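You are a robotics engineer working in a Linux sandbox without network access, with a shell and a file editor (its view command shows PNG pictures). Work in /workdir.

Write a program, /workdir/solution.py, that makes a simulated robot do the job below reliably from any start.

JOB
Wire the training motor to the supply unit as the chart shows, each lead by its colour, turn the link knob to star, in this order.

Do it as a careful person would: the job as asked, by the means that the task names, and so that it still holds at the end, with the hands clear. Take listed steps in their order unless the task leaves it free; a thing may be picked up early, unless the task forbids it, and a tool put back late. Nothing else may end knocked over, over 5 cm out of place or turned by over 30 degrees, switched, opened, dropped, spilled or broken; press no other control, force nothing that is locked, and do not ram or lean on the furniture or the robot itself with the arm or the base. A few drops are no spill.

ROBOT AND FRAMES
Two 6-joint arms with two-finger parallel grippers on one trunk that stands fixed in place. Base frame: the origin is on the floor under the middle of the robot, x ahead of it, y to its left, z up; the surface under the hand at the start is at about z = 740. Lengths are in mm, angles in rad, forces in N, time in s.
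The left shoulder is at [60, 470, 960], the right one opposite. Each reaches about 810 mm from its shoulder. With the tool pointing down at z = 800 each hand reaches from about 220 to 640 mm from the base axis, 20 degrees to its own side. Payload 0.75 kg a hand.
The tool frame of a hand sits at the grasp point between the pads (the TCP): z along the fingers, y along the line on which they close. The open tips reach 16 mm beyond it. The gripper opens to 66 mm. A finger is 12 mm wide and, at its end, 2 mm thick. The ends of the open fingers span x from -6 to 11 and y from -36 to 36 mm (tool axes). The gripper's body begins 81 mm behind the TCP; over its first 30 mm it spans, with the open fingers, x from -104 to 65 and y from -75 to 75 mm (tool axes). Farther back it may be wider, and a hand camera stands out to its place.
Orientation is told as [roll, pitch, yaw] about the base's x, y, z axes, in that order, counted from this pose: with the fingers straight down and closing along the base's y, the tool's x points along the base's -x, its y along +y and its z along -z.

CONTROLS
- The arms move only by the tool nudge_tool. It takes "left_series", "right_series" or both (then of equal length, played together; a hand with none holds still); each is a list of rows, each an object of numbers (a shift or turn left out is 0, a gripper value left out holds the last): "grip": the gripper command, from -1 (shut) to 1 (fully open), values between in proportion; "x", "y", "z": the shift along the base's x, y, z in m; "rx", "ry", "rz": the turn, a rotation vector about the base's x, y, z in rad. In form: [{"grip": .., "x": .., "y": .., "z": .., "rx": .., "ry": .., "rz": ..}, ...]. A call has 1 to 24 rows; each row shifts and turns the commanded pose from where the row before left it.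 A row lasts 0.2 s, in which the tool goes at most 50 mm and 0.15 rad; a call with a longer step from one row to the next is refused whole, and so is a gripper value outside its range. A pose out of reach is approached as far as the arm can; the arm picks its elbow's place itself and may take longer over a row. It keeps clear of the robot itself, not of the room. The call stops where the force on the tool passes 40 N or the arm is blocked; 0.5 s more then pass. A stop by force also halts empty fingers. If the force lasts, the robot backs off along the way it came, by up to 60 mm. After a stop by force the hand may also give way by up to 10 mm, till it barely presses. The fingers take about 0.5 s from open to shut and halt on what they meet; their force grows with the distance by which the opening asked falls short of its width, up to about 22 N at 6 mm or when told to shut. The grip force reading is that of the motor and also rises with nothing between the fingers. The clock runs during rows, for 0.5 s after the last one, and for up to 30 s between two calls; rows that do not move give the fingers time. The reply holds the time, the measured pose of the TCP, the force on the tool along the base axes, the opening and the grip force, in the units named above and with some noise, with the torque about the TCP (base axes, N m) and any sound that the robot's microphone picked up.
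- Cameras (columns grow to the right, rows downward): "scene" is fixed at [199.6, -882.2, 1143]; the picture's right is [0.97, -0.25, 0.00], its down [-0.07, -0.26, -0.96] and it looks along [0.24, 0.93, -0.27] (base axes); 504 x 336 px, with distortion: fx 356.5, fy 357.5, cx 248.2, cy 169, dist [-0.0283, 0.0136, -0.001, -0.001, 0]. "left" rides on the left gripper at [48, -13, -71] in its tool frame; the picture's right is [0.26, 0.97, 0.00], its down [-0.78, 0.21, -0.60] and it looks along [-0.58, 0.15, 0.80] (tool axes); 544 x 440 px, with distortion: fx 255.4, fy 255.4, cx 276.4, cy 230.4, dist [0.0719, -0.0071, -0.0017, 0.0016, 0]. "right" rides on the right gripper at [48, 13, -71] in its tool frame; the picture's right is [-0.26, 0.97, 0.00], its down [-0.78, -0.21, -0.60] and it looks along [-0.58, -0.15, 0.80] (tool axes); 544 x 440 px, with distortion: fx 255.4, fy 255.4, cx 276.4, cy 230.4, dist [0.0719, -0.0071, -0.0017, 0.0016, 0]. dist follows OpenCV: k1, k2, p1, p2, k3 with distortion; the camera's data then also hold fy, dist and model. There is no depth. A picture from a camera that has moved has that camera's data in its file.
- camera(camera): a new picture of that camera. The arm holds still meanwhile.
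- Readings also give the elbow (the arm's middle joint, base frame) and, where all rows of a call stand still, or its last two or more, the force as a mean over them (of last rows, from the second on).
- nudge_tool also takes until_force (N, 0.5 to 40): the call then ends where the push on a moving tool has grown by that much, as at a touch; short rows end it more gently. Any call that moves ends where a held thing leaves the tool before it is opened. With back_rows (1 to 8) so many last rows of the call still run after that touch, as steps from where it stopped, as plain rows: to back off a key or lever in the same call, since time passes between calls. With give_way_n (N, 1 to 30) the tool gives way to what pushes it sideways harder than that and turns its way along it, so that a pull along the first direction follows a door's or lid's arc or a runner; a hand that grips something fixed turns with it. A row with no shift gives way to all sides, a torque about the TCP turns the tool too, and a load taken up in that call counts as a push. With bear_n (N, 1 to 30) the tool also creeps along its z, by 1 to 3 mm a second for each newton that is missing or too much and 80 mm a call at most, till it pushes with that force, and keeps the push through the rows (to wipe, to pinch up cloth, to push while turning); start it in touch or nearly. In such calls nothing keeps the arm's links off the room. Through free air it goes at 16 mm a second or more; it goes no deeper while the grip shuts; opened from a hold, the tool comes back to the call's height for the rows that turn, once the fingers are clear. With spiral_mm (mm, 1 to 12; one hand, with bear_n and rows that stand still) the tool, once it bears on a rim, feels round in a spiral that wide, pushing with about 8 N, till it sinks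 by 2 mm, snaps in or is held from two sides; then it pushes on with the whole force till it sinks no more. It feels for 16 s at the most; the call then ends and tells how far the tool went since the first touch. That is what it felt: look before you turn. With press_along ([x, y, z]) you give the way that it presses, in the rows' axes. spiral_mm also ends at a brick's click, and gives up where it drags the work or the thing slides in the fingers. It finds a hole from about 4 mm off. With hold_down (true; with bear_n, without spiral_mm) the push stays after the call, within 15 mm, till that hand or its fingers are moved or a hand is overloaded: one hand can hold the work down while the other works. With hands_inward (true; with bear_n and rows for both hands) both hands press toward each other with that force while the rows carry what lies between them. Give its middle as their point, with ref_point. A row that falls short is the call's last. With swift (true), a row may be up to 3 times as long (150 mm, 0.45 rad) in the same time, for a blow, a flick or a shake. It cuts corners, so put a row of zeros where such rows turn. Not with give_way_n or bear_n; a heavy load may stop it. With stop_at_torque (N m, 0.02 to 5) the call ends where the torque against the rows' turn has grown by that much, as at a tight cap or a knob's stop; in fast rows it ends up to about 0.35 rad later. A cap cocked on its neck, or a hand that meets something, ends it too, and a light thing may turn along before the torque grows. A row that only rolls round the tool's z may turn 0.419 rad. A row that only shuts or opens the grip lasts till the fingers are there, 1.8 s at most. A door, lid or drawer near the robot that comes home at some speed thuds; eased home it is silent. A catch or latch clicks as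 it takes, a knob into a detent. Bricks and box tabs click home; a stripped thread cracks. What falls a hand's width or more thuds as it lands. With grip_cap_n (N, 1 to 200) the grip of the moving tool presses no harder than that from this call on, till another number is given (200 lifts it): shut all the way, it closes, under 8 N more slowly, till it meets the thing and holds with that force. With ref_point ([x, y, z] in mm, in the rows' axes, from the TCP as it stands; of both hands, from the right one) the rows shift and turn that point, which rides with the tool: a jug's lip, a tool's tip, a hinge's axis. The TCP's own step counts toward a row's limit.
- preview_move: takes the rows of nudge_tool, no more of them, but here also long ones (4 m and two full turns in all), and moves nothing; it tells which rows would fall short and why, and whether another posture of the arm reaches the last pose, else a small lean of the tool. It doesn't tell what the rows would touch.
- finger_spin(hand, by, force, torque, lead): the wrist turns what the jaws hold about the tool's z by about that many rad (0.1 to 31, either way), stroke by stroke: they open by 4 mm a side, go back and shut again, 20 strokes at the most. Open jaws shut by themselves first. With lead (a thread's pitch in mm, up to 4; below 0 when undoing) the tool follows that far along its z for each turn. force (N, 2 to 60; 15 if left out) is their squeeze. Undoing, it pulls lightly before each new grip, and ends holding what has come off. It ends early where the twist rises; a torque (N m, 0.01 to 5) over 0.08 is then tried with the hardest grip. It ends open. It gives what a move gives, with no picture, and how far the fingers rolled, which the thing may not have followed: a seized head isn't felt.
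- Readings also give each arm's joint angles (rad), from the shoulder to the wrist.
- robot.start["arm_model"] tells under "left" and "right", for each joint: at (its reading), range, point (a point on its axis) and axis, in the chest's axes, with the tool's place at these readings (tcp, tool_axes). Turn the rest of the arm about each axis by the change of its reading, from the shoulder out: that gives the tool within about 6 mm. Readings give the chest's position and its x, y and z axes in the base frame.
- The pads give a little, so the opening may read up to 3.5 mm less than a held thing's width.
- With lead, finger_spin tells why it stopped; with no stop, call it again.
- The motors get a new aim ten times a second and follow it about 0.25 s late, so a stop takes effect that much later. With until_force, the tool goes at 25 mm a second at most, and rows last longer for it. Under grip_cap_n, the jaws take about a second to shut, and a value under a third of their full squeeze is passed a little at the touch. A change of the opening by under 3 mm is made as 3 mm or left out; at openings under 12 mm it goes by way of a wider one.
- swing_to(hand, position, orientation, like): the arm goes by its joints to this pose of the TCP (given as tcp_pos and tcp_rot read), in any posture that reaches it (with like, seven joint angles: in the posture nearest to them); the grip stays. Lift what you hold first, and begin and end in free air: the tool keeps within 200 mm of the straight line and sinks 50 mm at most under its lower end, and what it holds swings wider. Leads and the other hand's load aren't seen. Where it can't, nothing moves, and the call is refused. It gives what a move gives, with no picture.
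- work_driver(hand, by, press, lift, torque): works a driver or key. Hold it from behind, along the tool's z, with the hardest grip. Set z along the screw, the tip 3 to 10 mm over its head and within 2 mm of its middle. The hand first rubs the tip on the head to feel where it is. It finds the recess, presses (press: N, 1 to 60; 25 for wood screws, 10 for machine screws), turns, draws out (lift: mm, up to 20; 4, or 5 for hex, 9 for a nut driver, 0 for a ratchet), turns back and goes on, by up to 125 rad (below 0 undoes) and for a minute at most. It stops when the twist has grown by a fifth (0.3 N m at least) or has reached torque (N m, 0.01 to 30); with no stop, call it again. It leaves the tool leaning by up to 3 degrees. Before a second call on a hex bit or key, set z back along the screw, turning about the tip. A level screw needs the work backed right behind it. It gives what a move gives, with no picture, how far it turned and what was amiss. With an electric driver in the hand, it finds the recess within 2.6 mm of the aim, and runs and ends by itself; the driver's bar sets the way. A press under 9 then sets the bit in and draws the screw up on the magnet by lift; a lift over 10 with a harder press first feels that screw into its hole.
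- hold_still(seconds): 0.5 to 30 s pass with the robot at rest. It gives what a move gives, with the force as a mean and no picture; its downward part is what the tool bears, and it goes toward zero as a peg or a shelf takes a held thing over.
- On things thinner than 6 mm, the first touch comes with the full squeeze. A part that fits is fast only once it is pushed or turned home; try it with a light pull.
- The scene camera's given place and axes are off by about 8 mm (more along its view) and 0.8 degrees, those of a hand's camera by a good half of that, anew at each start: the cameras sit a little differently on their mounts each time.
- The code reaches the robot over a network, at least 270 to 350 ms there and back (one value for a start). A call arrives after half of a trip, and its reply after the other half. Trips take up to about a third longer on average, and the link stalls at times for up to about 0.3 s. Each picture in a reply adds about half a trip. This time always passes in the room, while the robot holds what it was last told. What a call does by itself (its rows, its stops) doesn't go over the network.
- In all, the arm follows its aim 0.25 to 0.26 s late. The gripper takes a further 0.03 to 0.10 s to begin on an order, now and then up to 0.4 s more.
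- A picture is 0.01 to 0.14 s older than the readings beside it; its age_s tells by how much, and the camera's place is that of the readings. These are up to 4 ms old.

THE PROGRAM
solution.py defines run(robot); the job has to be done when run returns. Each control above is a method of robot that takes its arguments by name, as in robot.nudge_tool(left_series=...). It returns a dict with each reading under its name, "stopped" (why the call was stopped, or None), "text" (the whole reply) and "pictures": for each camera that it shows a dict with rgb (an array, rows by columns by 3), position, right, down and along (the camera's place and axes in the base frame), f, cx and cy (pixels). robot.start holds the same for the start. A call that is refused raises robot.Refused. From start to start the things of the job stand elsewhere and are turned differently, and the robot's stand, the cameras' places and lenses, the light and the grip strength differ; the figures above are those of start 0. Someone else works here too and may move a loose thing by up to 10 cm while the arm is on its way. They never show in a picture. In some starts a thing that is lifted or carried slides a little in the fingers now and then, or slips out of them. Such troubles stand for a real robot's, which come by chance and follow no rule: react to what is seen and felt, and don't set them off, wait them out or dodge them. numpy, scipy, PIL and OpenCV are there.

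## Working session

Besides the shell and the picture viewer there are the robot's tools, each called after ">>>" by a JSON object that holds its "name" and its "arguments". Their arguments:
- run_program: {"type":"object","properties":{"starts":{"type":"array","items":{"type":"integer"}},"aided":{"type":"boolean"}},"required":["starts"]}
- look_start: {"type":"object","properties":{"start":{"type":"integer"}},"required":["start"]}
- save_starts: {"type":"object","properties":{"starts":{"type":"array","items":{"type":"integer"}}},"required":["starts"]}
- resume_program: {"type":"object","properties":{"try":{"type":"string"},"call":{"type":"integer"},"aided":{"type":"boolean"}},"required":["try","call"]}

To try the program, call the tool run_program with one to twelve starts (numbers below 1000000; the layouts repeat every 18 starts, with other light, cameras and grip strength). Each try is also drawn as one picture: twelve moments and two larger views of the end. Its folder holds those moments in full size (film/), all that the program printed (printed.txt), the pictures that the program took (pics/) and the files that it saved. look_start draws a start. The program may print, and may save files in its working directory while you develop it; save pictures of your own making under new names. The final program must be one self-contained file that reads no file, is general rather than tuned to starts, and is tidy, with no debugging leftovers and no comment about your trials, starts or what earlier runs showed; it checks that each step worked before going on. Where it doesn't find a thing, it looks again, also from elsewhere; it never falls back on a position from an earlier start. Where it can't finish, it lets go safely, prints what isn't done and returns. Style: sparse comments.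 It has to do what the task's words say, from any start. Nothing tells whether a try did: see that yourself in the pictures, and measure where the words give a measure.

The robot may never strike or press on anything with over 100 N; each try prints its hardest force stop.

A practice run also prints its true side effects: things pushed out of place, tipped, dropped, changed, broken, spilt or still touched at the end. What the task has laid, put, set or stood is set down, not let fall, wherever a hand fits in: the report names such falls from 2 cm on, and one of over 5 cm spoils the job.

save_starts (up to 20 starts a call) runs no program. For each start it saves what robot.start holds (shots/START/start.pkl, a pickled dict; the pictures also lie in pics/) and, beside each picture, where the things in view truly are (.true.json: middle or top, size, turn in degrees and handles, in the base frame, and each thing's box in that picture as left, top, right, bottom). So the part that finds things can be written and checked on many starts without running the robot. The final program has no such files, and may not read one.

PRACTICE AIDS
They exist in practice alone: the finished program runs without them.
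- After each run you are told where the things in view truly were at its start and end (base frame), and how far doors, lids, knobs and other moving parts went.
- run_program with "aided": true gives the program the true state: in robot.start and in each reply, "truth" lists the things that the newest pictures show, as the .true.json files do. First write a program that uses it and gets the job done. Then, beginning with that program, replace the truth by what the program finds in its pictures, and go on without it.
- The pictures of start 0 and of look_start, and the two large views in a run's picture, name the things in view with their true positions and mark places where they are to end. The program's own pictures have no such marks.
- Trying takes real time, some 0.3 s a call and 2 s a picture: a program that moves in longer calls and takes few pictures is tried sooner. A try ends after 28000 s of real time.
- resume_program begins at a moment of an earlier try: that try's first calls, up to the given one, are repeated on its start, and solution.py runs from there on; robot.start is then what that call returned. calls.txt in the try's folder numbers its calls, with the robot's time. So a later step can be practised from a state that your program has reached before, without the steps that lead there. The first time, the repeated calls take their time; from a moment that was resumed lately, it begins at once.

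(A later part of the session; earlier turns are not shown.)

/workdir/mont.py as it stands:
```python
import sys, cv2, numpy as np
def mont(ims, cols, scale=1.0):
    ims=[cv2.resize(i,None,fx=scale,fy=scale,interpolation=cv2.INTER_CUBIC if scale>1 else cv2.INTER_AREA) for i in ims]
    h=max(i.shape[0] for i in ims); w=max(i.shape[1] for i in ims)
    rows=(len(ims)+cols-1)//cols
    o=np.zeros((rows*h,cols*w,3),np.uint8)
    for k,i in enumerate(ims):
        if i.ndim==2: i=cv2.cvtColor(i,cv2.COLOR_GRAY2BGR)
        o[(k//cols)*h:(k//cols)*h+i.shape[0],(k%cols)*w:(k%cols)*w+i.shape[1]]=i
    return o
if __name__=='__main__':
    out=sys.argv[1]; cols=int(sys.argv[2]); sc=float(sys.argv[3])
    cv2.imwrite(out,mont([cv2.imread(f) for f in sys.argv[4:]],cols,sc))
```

View /workdir/runs/003_start0/film.png

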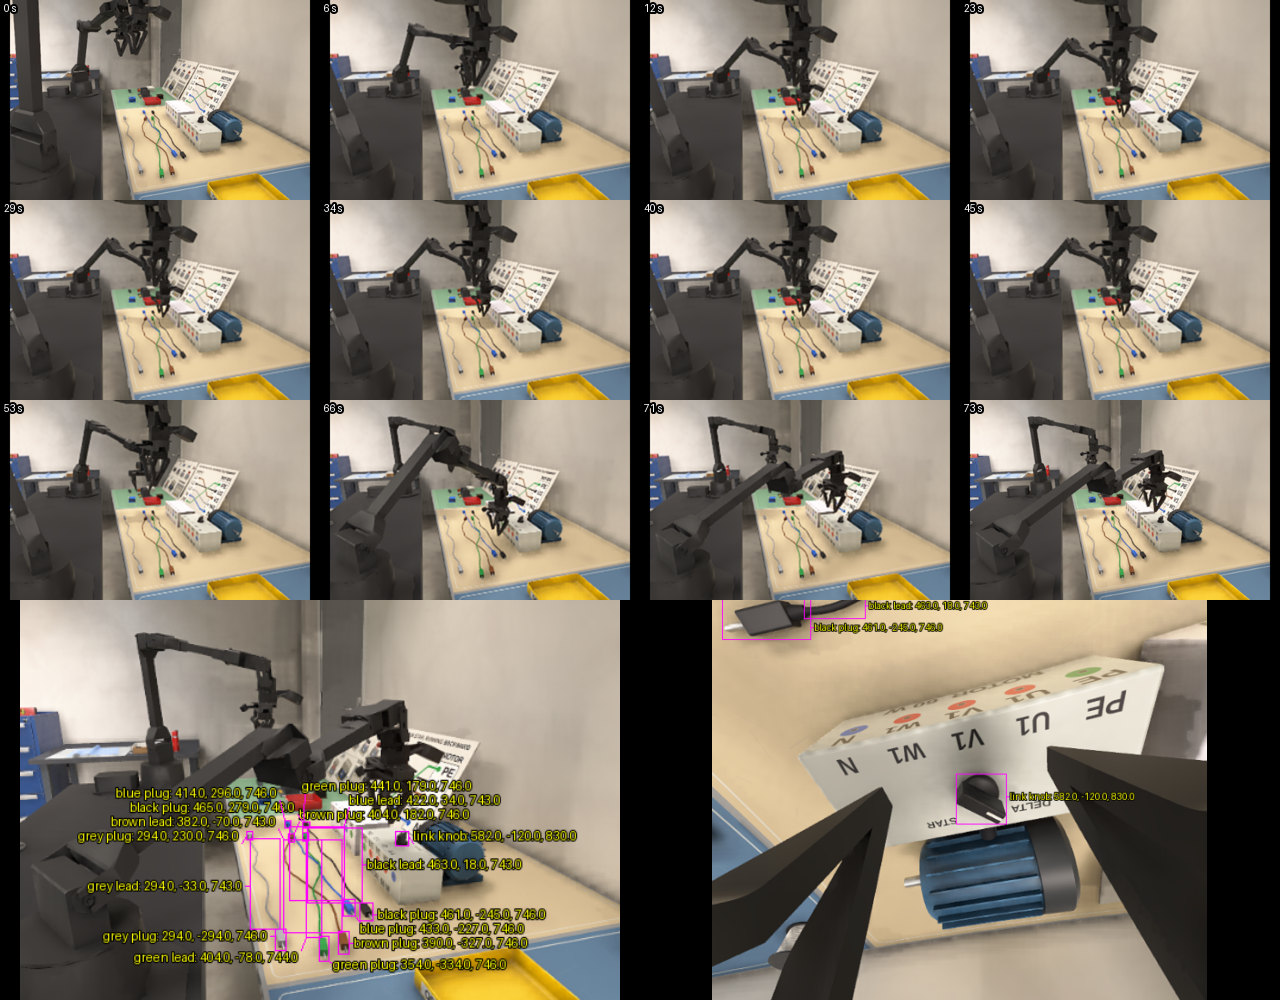

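```bash
cd /workdir; cat > t2.py <<'E'
import json,pickle,numpy as np,cv2,itertools
from scipy.spatial.transform import Rotation as Ro
from scipy.optimize import least_squares
np.set_printoptions(precision=1,suppress=True,linewidth=200)
def proj(pic,C,Rc,P):
    q=(P-C)@Rc
    x=q[:,0]/q[:,2];y=q[:,1]/q[:,2];r2=x*x+y*y
    k1,k2,p1,p2,k3=pic['dist']
    d=1+k1*r2+k2*r2*r2+k3*r2**3
    return np.c_[pic['f']*(x*d+2*p1*x*y+p2*(r2+2*x*x))+pic['cx'],pic['fy']*(y*d+p1*(r2+2*y*y)+2*p2*x*y)+pic['cy']]
for s in range(18):
    st=pickle.load(open(f'shots/{s}/start.pkl','rb'))
    out=''
    for c in ['left','right']:
        pic=st['pictures'][c]
        th=json.load(open(f'shots/{s}/pics/000_{c}.true.json'))['things']
        obs=[]
        for t in th:
            if 'plug' in t['name'] and 'box' in t:
                b=t['box']
                if b[0]<0 or b[1]<0 or b[2]>544: continue
                ld=[u for u in th if u['name']==t['name'].replace('plug','lead')]
                if not ld: continue
                cs=np.array(ld[0]['corners']); p=np.array(t['centre'])
                e=cs[np.argmin(np.linalg.norm(cs-p,axis=1))]
                a=(p-e);a[2]=0;a/=np.linalg.norm(a); n=np.array([-a[1],a[0],0])
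                P=np.array([p+i*24*a+j*6.5*n+[0,0,k*6.5+.5] for i in(-1,1) for j in (-1,1) for k in (-1,1)])
                obs.append((P,b))
        C=pic['position'];Rc=np.c_[pic['right'],pic['down'],pic['along']]
        def res(x):
            R=Ro.from_rotvec(x[3:]).as_matrix()@Rc
            r=[]
            for P,b in obs:
                u=proj(pic,C+x[:3],R,P); r+=list(np.r_[u.min(0),u.max(0)]-b)
            return np.r_[r,x[:3]/20]
        if len(obs)<4: out+=' few';continue
        f=least_squares(res,np.zeros(6),loss='soft_l1')
        R=Ro.from_rotvec(f.x[3:]).as_matrix()
        tcp=np.array(st[c+'_tcp_pos'])
        dt=C+f.x[:3]+R@(tcp-C)-tcp
        out+=f' | {c} n={len(obs)} dC {f.x[:3]} dR {np.degrees(f.x[3:])} dTCP {dt} rms {np.sqrt(np.mean(f.fun**2)):.1f}'
    print(s,out)
E
python3 t2.py
```

```text
0  | left n=7 dC [ 2.6  9.8 16.8] dR [-0.6  2.   0.1] dTCP [ 0.2  9.1 15. ] rms 1.1 | right n=5 dC [ -7.2   0.8 -12.9] dR [-1.4  0.3  2.4] dTCP [ -7.    0.9 -12.8] rms 1.2
1  | left n=7 dC [ 1.9  0.5 13.7] dR [-1.1  0.1 -2.3] dTCP [ 2.1 -2.7 13.4] rms 1.8 | right n=6 dC [-9.8 -6.7  1.2] dR [-1.  -2.9  0.1] dTCP [-6.3 -7.9  3.9] rms 1.6
2  | left n=6 dC [-4.1  5.8  5.6] dR [-2.1  0.3 -0.9] dTCP [-4.3  2.4  4.9] rms 1.6 | right n=6 dC [ -8.3 -17.9  17.3] dR [3.9 4.1 1.4] dTCP [-13.3 -11.9  13.2] rms 4.4
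3  | left n=5 dC [  3.7 -24.1 -16.3] dR [2.5 0.5 4. ] dTCP [  2.  -17.8 -16. ] rms 1.3 | right n=5 dC [  0.4  14.6 -24.9] dR [-5.  -4.2  2. ] dTCP [  5.9  10.4 -19.8] rms 1.1
4  | left n=5 dC [ -7.9 -16.9 -14.5] dR [1.3 2.5 2. ] dTCP [-11.5 -13.7 -16.1] rms 1.4 | right n=5 dC [7.7 1.  0.2] dR [-1.5  3.5  2.3] dTCP [ 3.8  0.8 -2.2] rms 1.5
5  | left n=6 dC [ 7.5  3.6 21.2] dR [-2.7  2.3  0.2] dTCP [ 4.6  0.4 18.9] rms 2.1 | right n=5 dC [ 2.9  0.6 -9.5] dR [ 0.1  1.3 -1.7] dTCP [  0.7  -0.6 -10.6] rms 1.4
6  | left n=6 dC [13.7 16.4 21.6] dR [-1.8  5.1 -0.8] dTCP [ 7.4 13.6 17.4] rms 2.0 | right n=4 dC [-6.1  4.1  1.2] dR [1.2 0.1 1.8] dTCP [-5.9  7.1  0.8] rms 1.6
7  | left n=6 dC [-5.  16.  15.6] dR [-4.3  1.4 -1.5] dTCP [-6.5  9.4 13.7] rms 1.4 | right n=5 dC [  1.7 -25.5   6.6] dR [6.9 3.3 2.3] dTCP [ -2.1 -14.8   2.8] rms 4.6
8  | left n=5 dC [  2.7 -13.8 -10.4] dR [ 4.  -3.4  1.4] dTCP [ 6.3 -7.9 -6.4] rms 1.3 | right n=4 dC [ 14.3 -14.   -9.9] dR [-0.5  0.7 -2.1] dTCP [ 12.9 -16.3 -10.3] rms 2.4
9  | left n=5 dC [  3.1  -5.  -13.5] dR [ 4.7  0.3 -0.9] dTCP [  3.   -0.1 -12.4] rms 1.3 | right n=4 dC [-1.6  1.3 -8.7] dR [-3.4 -1.4 -0.7] dTCP [-0.1 -3.5 -6.7] rms 1.6
10  | left n=5 dC [ -0.3  -4.8 -10.3] dR [ 3.7 -1.5 -5.2] dTCP [ 2.9 -4.7 -8. ] rms 1.5 | right n=5 dC [  0.9   0.8 -13.6] dR [1.  2.  3.6] dTCP [ -0.9   4.9 -15.4] rms 1.4
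11  | left n=5 dC [  2.3 -15.   -9.3] dR [6.7 1.1 2.1] dTCP [ 0.2 -5.  -8.1] rms 1.2 | right n=5 dC [-0.2  9.  -6.7] dR [-1.3  1.6  3.6] dTCP [-1.5 10.2 -7.8] rms 1.4
12  | left n=6 dC [-9.2 15.6 10.4] dR [ 0.3 -0.2  0.4] dTCP [-9.2 16.3 10.6] rms 1.6 | right n=5 dC [-11.7   2.5 -19. ] dR [-2.1 -0.9  2.9] dTCP [ -9.9   2.3 -17.8] rms 1.2
13  | left n=6 dC [-10.6  -9.5   7.5] dR [-0.8 -2.3  3.1] dTCP [-8.6 -7.8  9.3] rms 1.5 | right n=6 dC [  1.8 -12.6   5.7] dR [ 1.1 -0.5 -0.9] dTCP [  2.3 -12.1   5.9] rms 1.5
14  | left n=5 dC [  9.7 -32.9  -5.6] dR [ 3.8 -1.5 -1.7] dTCP [ 11.9 -29.8  -3.2] rms 2.1 | right n=5 dC [-12.    8.1   1.2] dR [ 0.8 -0.  -0.9] dTCP [-12.1   8.4   1.1] rms 1.9
15  | left n=6 dC [ 1.8 11.8 11.7] dR [-0.6  0.2 -0.2] dTCP [ 1.7 11.  11.4] rms 1.5 | right n=6 dC [ 5.5 -6.5 15.5] dR [1.7 2.8 2.1] dTCP [ 2.4 -2.8 13. ] rms 1.6
16  | left n=5 dC [-13.   20.5   5.7] dR [-5.  -3.4  0.6] dTCP [-8.9 14.9  7.6] rms 1.9 | right n=5 dC [  2.4 -15.3  -2.8] dR [ 0.1 -1.8  1.9] dTCP [  5.  -13.6  -1.3] rms 1.6
17  | left n=5 dC [-6.  -7.6  1.8] dR [ 3.6 -2.1  1.5] dTCP [-3.9 -2.1  4.7] rms 1.7 few
```

```bash
cd /workdir; cat > lib0.py <<'E'
import numpy as np, cv2, pickle
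from scipy.spatial.transform import Rotation as Ro
np.set_printoptions(precision=2,suppress=True,linewidth=200)
R0=np.diag([-1.,1,-1])
def rot(rpy): return Ro.from_euler('xyz',rpy).as_matrix()@R0
def rpy(R): return Ro.from_matrix(R@R0).as_euler('xyz')
class Bot:
    def __init__(s,robot):
        s.r=robot; s.last=dict(robot.start); s.log=[]; s.moves=[]
        s.cmd={h:list(s.pose(h)) for h in('left','right')}
        s.start={k:v for k,v in robot.start.items()}
    def pose(s,h): return np.array(s.last[h+'_tcp_pos']),rot(s.last[h+'_tcp_rot'])
    def call(s,name,**k):
        o=getattr(s.r,name)(**k); s.last={**s.last,**o}
        if name!='camera': s.moves.append((name,k,{a:b for a,b in o.items() if a not in('pictures','truth')},{h:[x.copy() for x in s.cmd[h]] for h in s.cmd}))
        return o
    def rows(s,dp,rv,step=40,astep=0.13):
        n=max(1,int(np.ceil(np.linalg.norm(dp)/step)),int(np.ceil(np.linalg.norm(rv)/astep)))
        return [dict(x=dp[0]/n/1e3,y=dp[1]/n/1e3,z=dp[2]/n/1e3,rx=rv[0]/n,ry=rv[1]/n,rz=rv[2]/n) for _ in range(n)]
    def rel(s,h,dp,rv=(0,0,0),step=40,still=0,**k):
        dp=np.array(dp,float);rv=np.array(rv,float)
        s.cmd[h]=[s.cmd[h][0]+dp,Ro.from_rotvec(rv).as_matrix()@s.cmd[h][1]]
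        rows=s.rows(dp,rv,step)+[dict(x=0.)]*still
        while len(rows)>24:
            s.call('nudge_tool',**{h+'_series':rows[:24]}); rows=rows[24:]
        return s.call('nudge_tool',**{h+'_series':rows},**k)
    def cgo(s,h,p,e,**k):
        p0,Ra=s.cmd[h]
        o=s.rel(h,np.array(p)-p0,Ro.from_matrix(rot(e)@Ra.T).as_rotvec(),**k)
        print(h,'cgo',np.array(p),np.array(e),'->',o[h+'_tcp_pos'],o[h+'_tcp_rot'],o[h+'_contact_force'],o['stopped'],o['time_s'])
        return o
    def go(s,h,p,e,n=1,**k):
        for i in range(n):
            p0,Ra=s.pose(h)
            o=s.rel(h,np.array(p)-p0,Ro.from_matrix(rot(e)@Ra.T).as_rotvec(),**k)
            print(h,'go',p,np.array(e),'->',o[h+'_tcp_pos'],o[h+'_tcp_rot'],o[h+'_contact_force'],o['stopped'],o['time_s'])
        return o
    def grip(s,h,g,**k): return s.call('nudge_tool',**{h+'_series':[dict(grip=g)]},**k)
    def snap(s,h,name):
        o=s.call('camera',camera=h); s.log.append((name,h,o,{a:b for a,b in s.last.items() if a not in('pictures','truth')})); return o
    def save(s): pickle.dump(dict(log=s.log,moves=s.moves,start=s.start),open('log.pkl','wb'))
E
cat lib0.py > solution.py; cat >> solution.py <<'E'
def run(robot):
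    b=Bot(robot)
    rng=np.random.default_rng(1)
    for h,sg in (('left',1),('right',-1)):
        oth='right' if h=='left' else 'left'
        b.cgo(oth,[330,-sg*420,1050],[0,0,0])
        for i in range(30):
            while True:
                p=np.array([rng.uniform(300,480),sg*rng.uniform(20,330),rng.uniform(830,1020)])
                e=np.array([rng.uniform(-.3,.3),rng.uniform(-.35,.3),rng.uniform(-.5,.5) if i%3 else sg*rng.uniform(-1.6,1.6)])
                w=p-200*rot(e)[:,2]-[60,sg*470,960]
                if np.linalg.norm(w)<570 and (p[2]>870 or p[0]<450): break
            b.cgo(h,p,e,still=2); b.snap(h,i)
        b.cgo(h,[380,sg*200,950],[0,0,0])
        for g in (0.,-0.6,-1,1):
            b.grip(h,g); b.snap(h,'g')
    b.save()
E
```

```text
(no output)
```

>>> {"name": "run_program", "arguments": {"starts": [0,11], "aided": true}}

```text
start 0: the program ran to its end; ended at 218 s after 140 calls; force stops 0; side effects: none; picture: runs/004_start0/film.png
truly, at the start (base frame, mm): brown lead middle [382.0, -70.0, 743.0]; brown plug middle [404.0, 182.0, 746.0], turned -11.0 degrees; brown plug middle [390.0, -327.0, 746.0], turned 40.0 degrees; black lead middle [463.0, 18.0, 743.0]; black plug middle [465.0, 279.0, 746.0], turned 46.0 degrees; black plug middle [461.0, -245.0, 746.0], turned 55.0 degrees; grey lead middle [294.0, -33.0, 743.0]; grey plug middle [294.0, 230.0, 746.0], turned 50.0 degrees; grey plug middle [294.0, -294.0, 746.0], turned 46.0 degrees; blue lead middle [422.0, 34.0, 743.0]; blue plug middle [414.0, 296.0, 746.0], turned 80.0 degrees; blue plug middle [433.0, -227.0, 746.0], turned 91.0 degrees; green lead middle [404.0, -78.0, 744.0]; green plug middle [441.0, 179.0, 746.0], turned 155.0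 degrees; green plug middle [354.0, -334.0, 746.0], turned -29.0 degrees; link knob middle [582.0, -120.0, 830.0], turned to -45.0 degrees (shut -45.0, open 45.0)
truly, at the end (base frame, mm): brown lead middle [382.0, -70.0, 743.0]; brown plug middle [404.0, 182.0, 746.0], turned -11.0 degrees; brown plug middle [390.0, -327.0, 746.0], turned 40.0 degrees; black lead middle [463.0, 18.0, 743.0]; black plug middle [465.0, 279.0, 746.0], turned 46.0 degrees; black plug middle [461.0, -245.0, 746.0], turned 55.0 degrees; grey lead middle [294.0, -33.0, 743.0]; grey plug middle [294.0, 230.0, 746.0], turned 50.0 degrees; grey plug middle [294.0, -294.0, 746.0], turned 46.0 degrees; blue lead middle [422.0, 34.0, 743.0]; blue plug middle [414.0, 296.0, 746.0], turned 80.0 degrees; blue plug middle [433.0, -227.0, 746.0], turned 91.0 degrees; green lead middle [404.0, -78.0, 744.0]; green plug middle [441.0, 179.0, 746.0], turned 155.0 degrees; green plug middle [354.0, -334.0, 746.0], turned -29.0 degrees; link knob middle [582.0, -120.0, 830.0], turned to -45.0 degrees (shut -45.0, open 45.0)
truly, parts that move: link knob turns from -45 (shut) to 45 (open) degrees: -45 at the start, -45 to -45 on the way, -45 at the end
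3
right cgo [ 416.23 -313.54  896.38] [ 0.15 -0.31  1.07] -> [410.8, -314.4, 897.4] [0.183, -0.304, 1.063] [-7.3, -1.1, 0.0] None 156.5
right cgo [ 349.88 -190.6   935.91] [-0.   -0.07  0.08] -> [348.6, -195.3, 935.8] [0.0, -0.07, 0.073] [-4.3, -6.8, -1.7] None 160.1
right cgo [411.66 -97.51 905.87] [0.27 0.07 0.08] -> [406.8, -99.3, 903.6] [0.265, 0.079, 0.082] [-8.3, -5.9, -1.7] None 162.5
right cgo [311.75 -36.17 870.17] [-0.22  0.29  1.59] -> [311.8, -37.9, 873.1] [-0.19, 0.288, 1.59] [0.1, -0.5, 2.5] None 166.9
right cgo [ 348.92 -198.67  983.04] [-0.14 -0.17  0.32] -> [348.8, -197.0, 981.5] [-0.138, -0.146, 0.335] [5.9, 6.9, 1.0] None 170.9
right cgo [434.27 -59.31 983.21] [ 0.2  -0.23  0.13] -> [430.9, -61.2, 979.9] [0.188, -0.224, 0.145] [-8.0, -8.2, -1.7] None 173.7
right cgo [335.41 -95.48 923.86] [ 0.01 -0.04 -0.13] -> [337.0, -97.8, 917.9] [0.002, -0.035, -0.131] [4.8, 7.4, -1.1] None 176.3
right cgo [ 338.37 -261.36  882.79] [ 0.25 -0.02 -0.2 ] -> [337.0, -262.1, 884.3] [0.244, -0.007, -0.194] [6.1, 5.6, -0.7] None 179.0
right cgo [ 331.39 -170.41  901.5 ] [ 0.07 -0.03 -0.46] -> [329.8, -175.2, 903.3] [0.068, -0.026, -0.463] [-4.4, -6.5, -0.5] None 181.5
right cgo [ 328.91 -157.    913.49] [ 0.08 -0.1  -0.56] -> [327.4, -161.4, 914.7] [0.073, -0.105, -0.56] [-3.2, -5.3, -0.3] None 183.5
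right cgo [ 336.7  -129.54  933.23] [-0.04 -0.27  0.47] -> [336.3, -135.9, 926.5] [-0.049, -0.244, 0.458] [-1.4, -1.6, -3.5] None 186.9
right cgo [ 424.43 -278.24  897.92] [0.27 0.18 0.48] -> [421.1, -280.3, 900.3] [0.279, 0.19, 0.477] [-9.3, -3.5, -0.6] None 189.8
right cgo [ 335.53 -167.92  903.31] [ 0.07 -0.19  1.28] -> [335.9, -169.8, 902.0] [0.1, -0.171, 1.269] [7.1, 6.5, -0.4] None 192.9
right cgo [ 385.79 -218.24  902.96] [ 0.29 -0.09 -0.2 ] -> [384.3, -217.3, 901.7] [0.29, -0.078, -0.192] [5.9, 4.9, -1.6] None 197.1
right cgo [ 446.5  -164.67  881.91] [-0.13  0.27  0.46] -> [445.1, -168.5, 882.4] [-0.117, 0.277, 0.452] [-10.3, -9.6, -0.1] None 200.3
right cgo [ 416.32 -106.42  965.16] [-0.17 -0.14 -0.13] -> [416.9, -109.5, 952.4] [-0.195, -0.12, -0.129] [1.5, 0.6, -4.2] None 203.2
right cgo [ 372.21 -128.82 1015.09] [-0.2   0.05 -0.46] -> [372.6, -126.9, 1005.8] [-0.229, 0.049, -0.452] [2.1, 2.8, -3.5] None 205.7
right cgo [ 316.51  -85.1  1018.42] [ 0.14  0.21 -0.45] -> [319.3, -84.7, 1013.0] [0.115, 0.209, -0.464] [7.3, 9.5, 1.4] None 208.0
right cgo [ 380 -200  950] [0 0 0] -> [379.7, -199.7, 948.2] [-0.005, 0.018, -0.005] [6.6, 5.7, 0.3] None 210.5

start 11: the program ran to its end; ended at 223 s after 140 calls; force stops 0; side effects: none; picture: runs/004_start11/film.png
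truly, at the start (base frame, mm): brown lead middle [384.0, 174.0, 743.0]; brown plug middle [395.0, 436.0, 746.0], turned -97.0 degrees; brown plug middle [372.0, -87.0, 746.0], turned -135.0 degrees; black lead middle [489.0, 114.0, 743.0]; black plug middle [504.0, 375.0, 746.0], turned 43.0 degrees; black plug middle [474.0, -148.0, 746.0], turned 52.0 degrees; grey lead middle [282.0, 12.0, 743.0]; grey plug middle [282.0, 274.0, 746.0], turned 52.0 degrees; grey plug middle [282.0, -250.0, 746.0], turned 53.0 degrees; blue lead middle [360.0, 81.0, 744.0]; blue plug middle [415.0, 336.0, 746.0], turned 65.0 degrees; blue plug middle [293.0, -171.0, 746.0], turned 154.0 degrees; green lead middle [349.0, 103.0, 743.0]; green plug middle [344.0, 363.0, 746.0], turned 101.0 degrees; green plug middle [367.0, -159.0, 746.0], turned 123.0 degrees; link knob middle [582.0, -20.0, 830.0], turned to -45.0 degrees (shut -45.0, open 45.0)
truly, at the end (base frame, mm): brown lead middle [384.0, 174.0, 743.0]; brown plug middle [395.0, 436.0, 746.0], turned -97.0 degrees; brown plug middle [372.0, -87.0, 746.0], turned -135.0 degrees; black lead middle [489.0, 114.0, 743.0]; black plug middle [504.0, 375.0, 746.0], turned 43.0 degrees; black plug middle [474.0, -148.0, 746.0], turned 52.0 degrees; grey lead middle [282.0, 12.0, 743.0]; grey plug middle [282.0, 274.0, 746.0], turned 52.0 degrees; grey plug middle [282.0, -250.0, 746.0], turned 53.0 degrees; blue lead middle [360.0, 81.0, 744.0]; blue plug middle [415.0, 336.0, 746.0], turned 65.0 degrees; blue plug middle [293.0, -171.0, 746.0], turned 154.0 degrees; green lead middle [349.0, 103.0, 743.0]; green plug middle [344.0, 363.0, 746.0], turned 101.0 degrees; green plug middle [367.0, -159.0, 746.0], turned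 123.0 degrees; link knob middle [582.0, -20.0, 830.0], turned to -45.0 degrees (shut -45.0, open 45.0)
truly, parts that move: link knob turns from -45 (shut) to 45 (open) degrees: -45 at the start, -45 to -45 on the way, -45 at the end
t cgo [ 416.23 -313.54  896.38] [ 0.15 -0.31  1.07] -> [411.4, -314.3, 899.4] [0.187, -0.307, 1.063] [-5.7, -0.1, 0.1] None 159.5
right cgo [ 349.88 -190.6   935.91] [-0.   -0.07  0.08] -> [348.2, -196.6, 940.4] [0.005, -0.066, 0.075] [-3.9, -5.0, -0.4] None 163.2
right cgo [411.66 -97.51 905.87] [0.27 0.07 0.08] -> [408.4, -98.8, 906.7] [0.271, 0.081, 0.082] [-7.5, -4.6, -0.2] None 165.6
right cgo [311.75 -36.17 870.17] [-0.22  0.29  1.59] -> [312.4, -36.5, 874.9] [-0.19, 0.293, 1.586] [-0.4, -2.1, 2.8] None 170.2
right cgo [ 348.92 -198.67  983.04] [-0.14 -0.17  0.32] -> [348.9, -198.4, 982.8] [-0.135, -0.154, 0.34] [4.2, 6.6, 1.2] None 174.2
right cgo [434.27 -59.31 983.21] [ 0.2  -0.23  0.13] -> [430.8, -61.2, 982.9] [0.196, -0.223, 0.145] [-6.8, -7.2, -2.1] None 177.1
right cgo [335.41 -95.48 923.86] [ 0.01 -0.04 -0.13] -> [337.7, -96.7, 924.0] [0.005, -0.032, -0.126] [6.0, 7.5, -1.1] None 179.7
right cgo [ 338.37 -261.36  882.79] [ 0.25 -0.02 -0.2 ] -> [340.7, -260.0, 889.7] [0.249, -0.007, -0.196] [5.8, 4.3, -0.9] None 182.6
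right cgo [ 331.39 -170.41  901.5 ] [ 0.07 -0.03 -0.46] -> [331.9, -173.5, 908.8] [0.07, -0.028, -0.457] [-4.6, -5.8, -0.7] None 185.1
right cgo [ 328.91 -157.    913.49] [ 0.08 -0.1  -0.56] -> [331.2, -160.4, 920.4] [0.077, -0.108, -0.566] [-3.4, -4.1, -0.5] None 187.2
right cgo [ 336.7  -129.54  933.23] [-0.04 -0.27  0.47] -> [337.4, -134.1, 929.1] [-0.04, -0.246, 0.459] [0.2, 0.1, -2.7] None 190.8
right cgo [ 424.43 -278.24  897.92] [0.27 0.18 0.48] -> [422.1, -279.3, 902.5] [0.281, 0.192, 0.473] [-8.3, -1.8, -0.6] None 193.7
right cgo [ 335.53 -167.92  903.31] [ 0.07 -0.19  1.28] -> [336.6, -169.0, 902.0] [0.106, -0.171, 1.269] [6.0, 4.9, -0.5] None 197.0
right cgo [ 385.79 -218.24  902.96] [ 0.29 -0.09 -0.2 ] -> [383.9, -217.9, 904.8] [0.295, -0.079, -0.188] [5.2, 4.2, -0.7] None 201.3
right cgo [ 446.5  -164.67  881.91] [-0.13  0.27  0.46] -> [446.0, -166.4, 885.7] [-0.114, 0.278, 0.452] [-8.9, -8.2, -0.5] None 204.5
right cgo [ 416.32 -106.42  965.16] [-0.17 -0.14 -0.13] -> [417.1, -107.5, 955.3] [-0.192, -0.119, -0.124] [0.4, 0.1, -5.0] None 207.6
right cgo [ 372.21 -128.82 1015.09] [-0.2   0.05 -0.46] -> [372.8, -126.8, 1010.0] [-0.221, 0.051, -0.449] [-0.3, 0.5, -3.7] None 210.1
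right cgo [ 316.51  -85.1  1018.42] [ 0.14  0.21 -0.45] -> [321.1, -86.6, 1016.6] [0.119, 0.208, -0.459] [6.4, 7.1, 1.4] None 212.6
right cgo [ 380 -200  950] [0 0 0] -> [381.5, -200.5, 950.2] [0.002, 0.019, -0.005] [7.2, 6.0, -0.2] None 215.1
```

```bash
cd /workdir; python3 -c "
import pickle,cv2
from mont import mont
L=pickle.load(open('runs/004_start11/log.pkl','rb'))['log']
ims=[cv2.cvtColor(o['pictures'][h]['rgb'],cv2.COLOR_RGB2BGR) for n,h,o,_ in L]
cv2.imwrite('v/a.png',mont([ims[i] for i in (1,2,4,30,31,32,64,65,66)],3))
"
```

```text
(no output)
```

View /workdir/v/a.png

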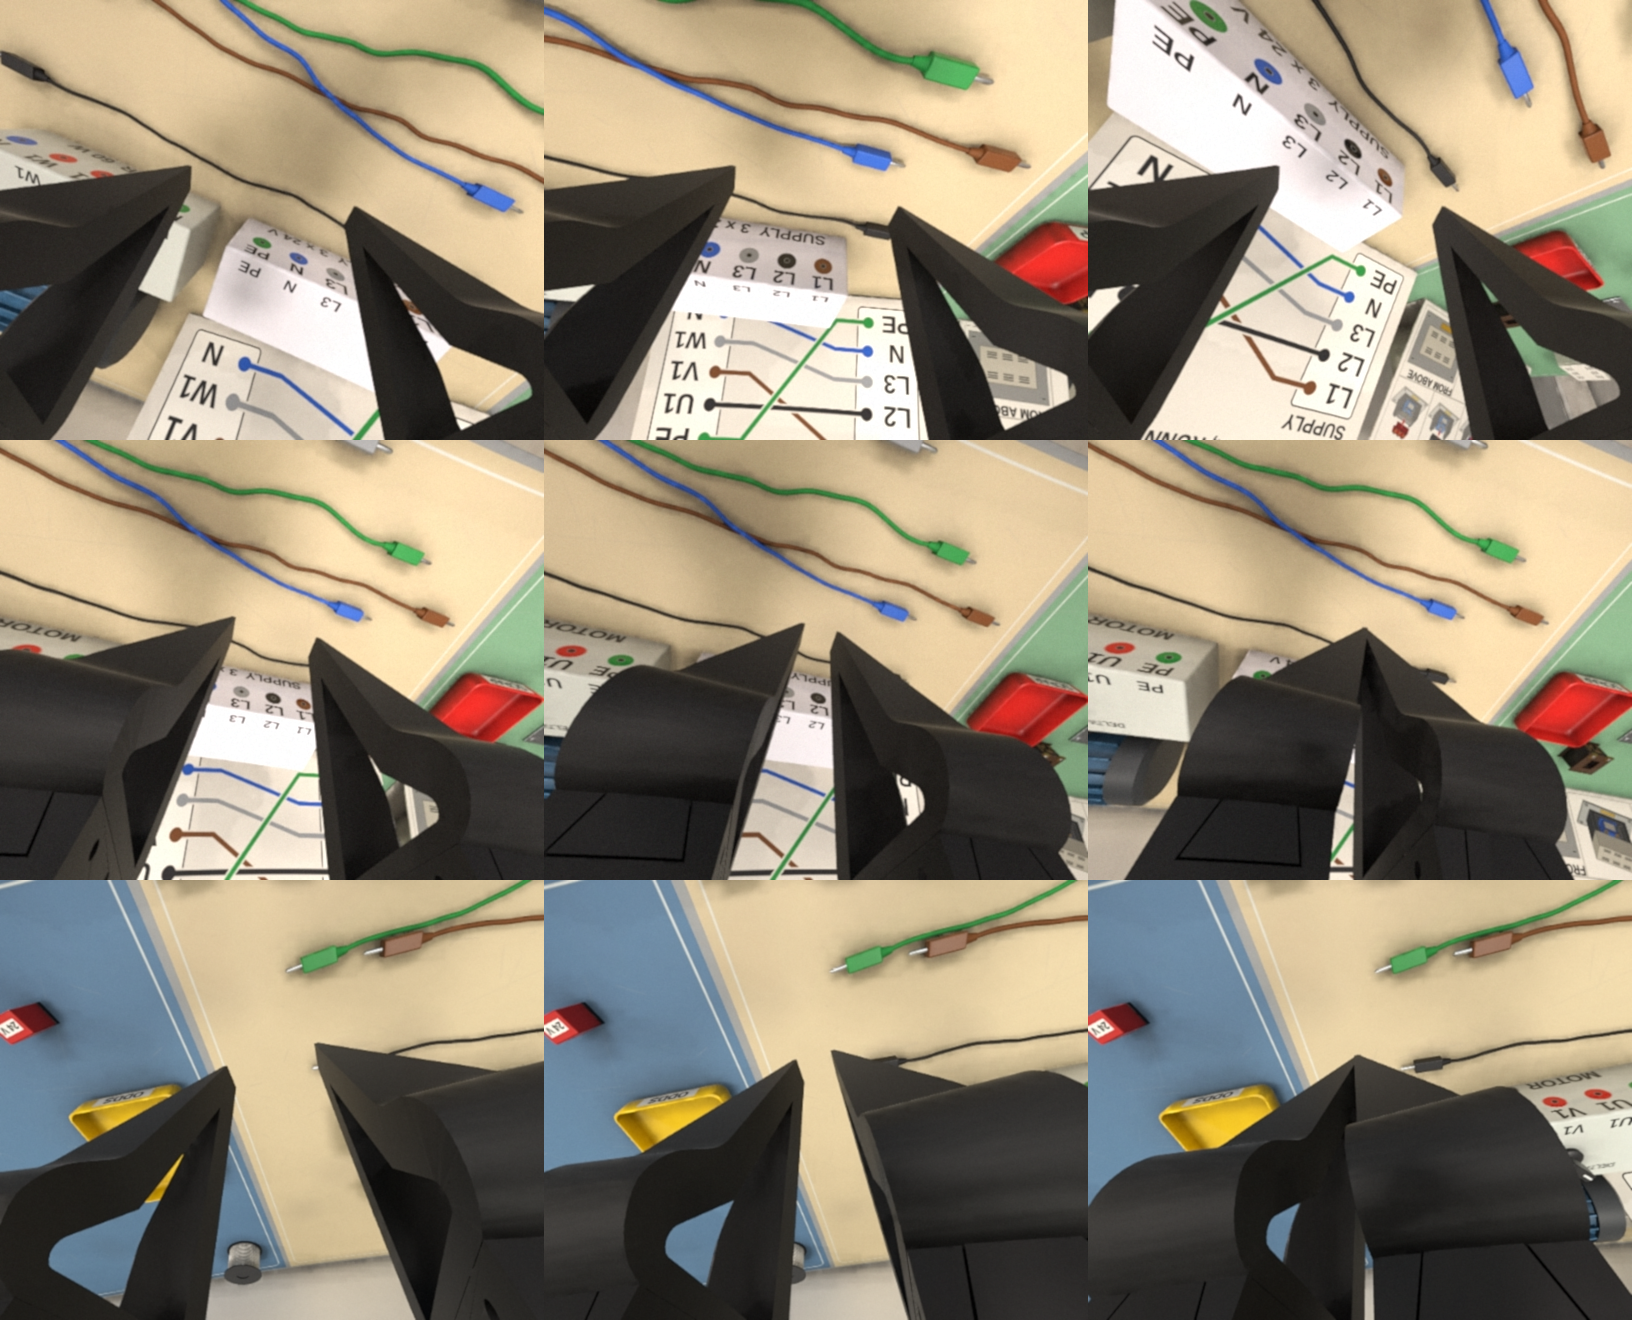

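```bash
cd /workdir; cat > sfm.py <<'E'
import sys,pickle,numpy as np,cv2,itertools
from scipy.spatial.transform import Rotation as Ro
from scipy.optimize import least_squares
from scipy.sparse import lil_matrix
np.set_printoptions(precision=2,suppress=True,linewidth=200)
run=sys.argv[1]
D=pickle.load(open(f'runs/{run}/log.pkl','rb'))
L=[l for l in D['log'] if l[0]!='g']
pics=[l[2]['pictures'][l[1]] for l in L]
masks={}
for h in('left','right'):
    m=np.percentile([p['rgb'].max(2) for p,l in zip(pics,L) if l[1]==h],75,axis=0)<85
    masks[h]=(~cv2.dilate(m.astype(np.uint8),np.ones((15,15))).astype(bool)).astype(np.uint8)*255
sift=cv2.SIFT_create(contrastThreshold=0.02)
F=[]
for p,l in zip(pics,L):
    g=cv2.cvtColor(p['rgb'],cv2.COLOR_RGB2GRAY)
    k,d=sift.detectAndCompute(g,masks[l[1]])
    u=np.array([a.pt for a in k])-0.25
    K=np.array([[p['f'],0,p['cx']],[0,p['fy'],p['cy']],[0,0,1]])
    n=cv2.undistortPointsIter(u[:,None],K,p['dist'],None,None,(3,30,1e-9))[:,0]
    d=np.sqrt(d/d.sum(1,keepdims=True))
    F.append((n,d,np.array([a.size for a in k])))
C0=np.array([p['position'] for p in pics]);R0=np.array([np.c_[p['right'],p['down'],p['along']] for p in pics])
R0=Ro.from_matrix(R0).as_matrix()
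bf=cv2.BFMatcher()
M={}
for i,j in itertools.combinations(range(len(L)),2):
    m=bf.knnMatch(F[i][1],F[j][1],k=2)
    m=np.array([(a.queryIdx,a.trainIdx) for a,b in m if a.distance<0.8*b.distance])
    if len(m)>=8: M[i,j]=m
pickle.dump((F,M,C0,R0),open(f'runs/{run}/feat.pkl','wb'))
print(len(M),np.mean([len(f[0]) for f in F]))
E
cat > sfm2.py <<'E'
import sys,pickle,numpy as np,cv2,itertools
from scipy.spatial.transform import Rotation as Ro
import scipy.sparse as sp, scipy.sparse.linalg as spl
np.set_printoptions(precision=2,suppress=True,linewidth=200)
run=sys.argv[1]
F,M,C0,R0=pickle.load(open(f'runs/{run}/feat.pkl','rb'))
N=len(F);C=C0.copy();R=R0.copy()
def skew(v):
    o=np.zeros(v.shape[:-1]+(3,3));o[...,0,1]=-v[...,2];o[...,0,2]=v[...,1];o[...,1,0]=v[...,2];o[...,1,2]=-v[...,0];o[...,2,0]=-v[...,1];o[...,2,1]=v[...,0];return o
def ray(i,k):
    d=np.c_[F[i][0][k],np.ones(len(k))]@R[i].T; return d/np.linalg.norm(d,axis=1,keepdims=True)
def tracks(gate,ransac):
    par={}
    def find(a):
        while par.setdefault(a,a)!=a: par[a]=par[par[a]];a=par[a]
        return a
    for (i,j),m in M.items():
        a=ray(i,m[:,0]);b=ray(j,m[:,1]);t=C[j]-C[i]
        n=np.cross(a,b);nn=np.linalg.norm(n,axis=1)+1e-9
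        s=np.sum(np.cross(t,b)*n,1)/nn**2;u=np.sum(np.cross(t,a)*n,1)/nn**2
        gap=np.abs(n@t)/nn
        sz=F[i][2][m[:,0]]*s/(F[j][2][m[:,1]]*u+1e-9)
        ok=(s>40)&(u>40)&(s<900)&(gap/np.maximum(s,1)<gate)&(sz>.55)&(sz<1.8)
        mm=m[ok]
        if len(mm)<8: continue
        if ransac:
            E,inl=cv2.findEssentialMat(F[i][0][mm[:,0]],F[j][0][mm[:,1]],np.eye(3),cv2.RANSAC,.999,1/255)
            if inl is None or inl.sum()<15: continue
            mm=mm[inl[:,0]>0]
        for p,q in mm: par[find((i,p))]=find((j,q))
    T={}
    for a in list(par): T.setdefault(find(a),[]).append(a)
    return [t for t in T.values() if len(t)>=3 and len({a[0] for a in t})>=0.8*len(t)]
for gate,rs in((.12,1),(.03,1),(.006,0),(.005,0)):
    T=tracks(gate,rs)
    ci=np.array([a[0] for t in T for a in t]);pi=np.array([k for k,t in enumerate(T) for a in t]);uv=np.array([F[a[0]][0][a[1]] for t in T for a in t])
    d=np.einsum('nij,nj->ni',R[ci],np.c_[uv,np.ones(len(uv))]);d/=np.linalg.norm(d,axis=1,keepdims=True)
    A=np.eye(3)-d[:,:,None]*d[:,None]
    AA=np.zeros((len(T),3,3));bb=np.zeros((len(T),3));np.add.at(AA,pi,A);np.add.at(bb,pi,np.einsum('nij,nj->ni',A,C[ci]))
    P=np.linalg.solve(AA+1e-6*np.eye(3),bb[...,None])[...,0]
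    for it in range(25):
        w=P[pi]-C[ci];q=np.einsum('nji,nj->ni',R[ci],w);bad=q[:,2]<20;q[bad,2]=20
        r=(q[:,:2]/q[:,2:]-uv)*255;e=np.linalg.norm(r,axis=1)
        sc=max(.6,10*.7**it) if gate>.01 else .6
        W=1/np.sqrt(1+(e/sc)**2)*~bad/.5
        Jq=np.zeros((len(q),2,3));Jq[:,0,0]=Jq[:,1,1]=255/q[:,2];Jq[:,:,2]=-255*q[:,:2]/q[:,2:]**2
        Jw=Jq@R[ci].transpose(0,2,1)*W[:,None,None]
        Jall=np.concatenate([-Jw,Jw@skew(w),Jw],2)
        cols=np.c_[ci[:,None]*6+np.arange(6),N*6+pi[:,None]*3+np.arange(3)]
        J=sp.csr_matrix((Jall.ravel(),(np.repeat(np.arange(2*len(q)),9),np.repeat(cols,2,0).ravel())),shape=(2*len(q),N*6+3*len(P)))
        pw=np.r_[np.tile([1/30]*3+[1/.1]*3,N),np.full(3*len(P),1e-2)]**2
        x0=np.r_[np.c_[C-C0,Ro.from_matrix(R@R0.transpose(0,2,1)).as_rotvec()].ravel(),np.zeros(3*len(P))]
        dx=spl.spsolve((J.T@J+sp.diags(pw)).tocsc(),-(J.T@(r*W[:,None]).ravel())-pw*x0)
        c=dx[:N*6].reshape(N,6);C=C+c[:,:3];R=Ro.from_rotvec(c[:,3:]).as_matrix()@R;P=P+dx[N*6:].reshape(-1,3)
    cnt=np.bincount(ci[e<1],minlength=N)
    print(gate,len(T),len(ci),np.median(e),(e<1).mean(),cnt)
pickle.dump(dict(C=C,R=R,P=P,ci=ci,pi=pi,uv=uv,e=e,cnt=cnt),open(f'runs/{run}/sfm.pkl','wb'))
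E
for r in 004_start0 004_start11; do python3 sfm.py $r; python3 sfm2.py $r; done
```

```text
1768 517.25
0.12 1079 6199 0.2857599992914526 0.777383448943378 [ 76  70 151  68 189  85 158 188 148  62  70  67 121  96 104  92 113 153  34 109 163   8 165  82  29 128  59  77  44 118  51  43  45   5  61  77  46  76  39  37  51  39  37  86 102  16 108 122 103
  47  63  67 116  15  65  54  55  56  44  66]
0.03 1174 6787 0.2613117474537051 0.8228967143067629 [ 86  99 186  70 199  97 163 204 162  68 100  94 135 121 147 114 136 173  33 122 177   7 182 103  34 143  61  96  73 134  60  45  48   3  67  91  50  80  46  31  63  50  41  98 117  11 133 163 114
  56  71  69 140  20  65  74  67  65  49  79]
0.006 1341 7830 0.2557713978048591 0.8416347381864623 [105 115 203 100 236 112 191 232 182  85 106 109 159 135 155 135 139 216  47 143 203  16 221 130  36 156  77 107  80 154  71  58  65   0  93 108  64  92  60  52  72  70  62 118 150  14 150 177 132
  62  80  74 156  26  90  85  82  85  58  99]
0.005 1349 7853 0.249297963132746 0.8554692474213677 [103 118 207  99 238 112 193 232 188  87 108 115 160 143 159 135 144 217  47 144 203  17 225 131  36 160  76 107  81 155  76  59  67   0  97 115  61  94  60  45  77  77  60 120 153  18 156 185 139
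  63  78  77 160  27  91  92  87  86  57 101]
1770 591.0
0.12 1344 7469 0.29974521276004457 0.7595394296425224 [170  63 189  65 264 115 168 228 206  96  80  27 128 109  47 115  86 202  20 125 176  16 199 103  26 143  92  87  85 145  16  80  69   6  66 112  79 125  63  67  30   0  50  90  99  28 102 124 135
  50  84  73 142  25  98  51  46  56  47  85]
0.03 1446 8073 0.27883978825717537 0.8073826334695899 [202  85 224  88 297 132 175 247 223 100 102  48 151 143  83 150 126 216  30 148 205  14 222 137  28 200 118 116 105 156  16  80  83   6  58 101  85 125  66  74  28   0  61  97 114  23 114 153 138
  52  85  83 185  26 110  63  42  52  47  80]
0.006 1640 9263 0.28381528945818113 0.8315880384324733 [223 107 268 125 320 162 199 267 251 128 133  63 194 168  92 177 153 235  41 198 233  20 251 162  33 221 140 138 128 166  25  89 116  12  68 119 108 138  88 101  41   0  70 112 134  37 129 185 161
  70  98  87 213  36 138  69  64  51  53  95]
0.005 1645 9360 0.27878520585852906 0.8496794871794872 [229 115 272 127 331 165 203 275 259 126 135  66 197 176 101 186 161 244  44 200 240  20 253 166  34 233 144 144 136 167  27  87 125  12  72 130 108 141  93  99  43   0  69 107 145  41 138 192 175
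  70  99  88 224  42 141  67  66  56  50  97]
```

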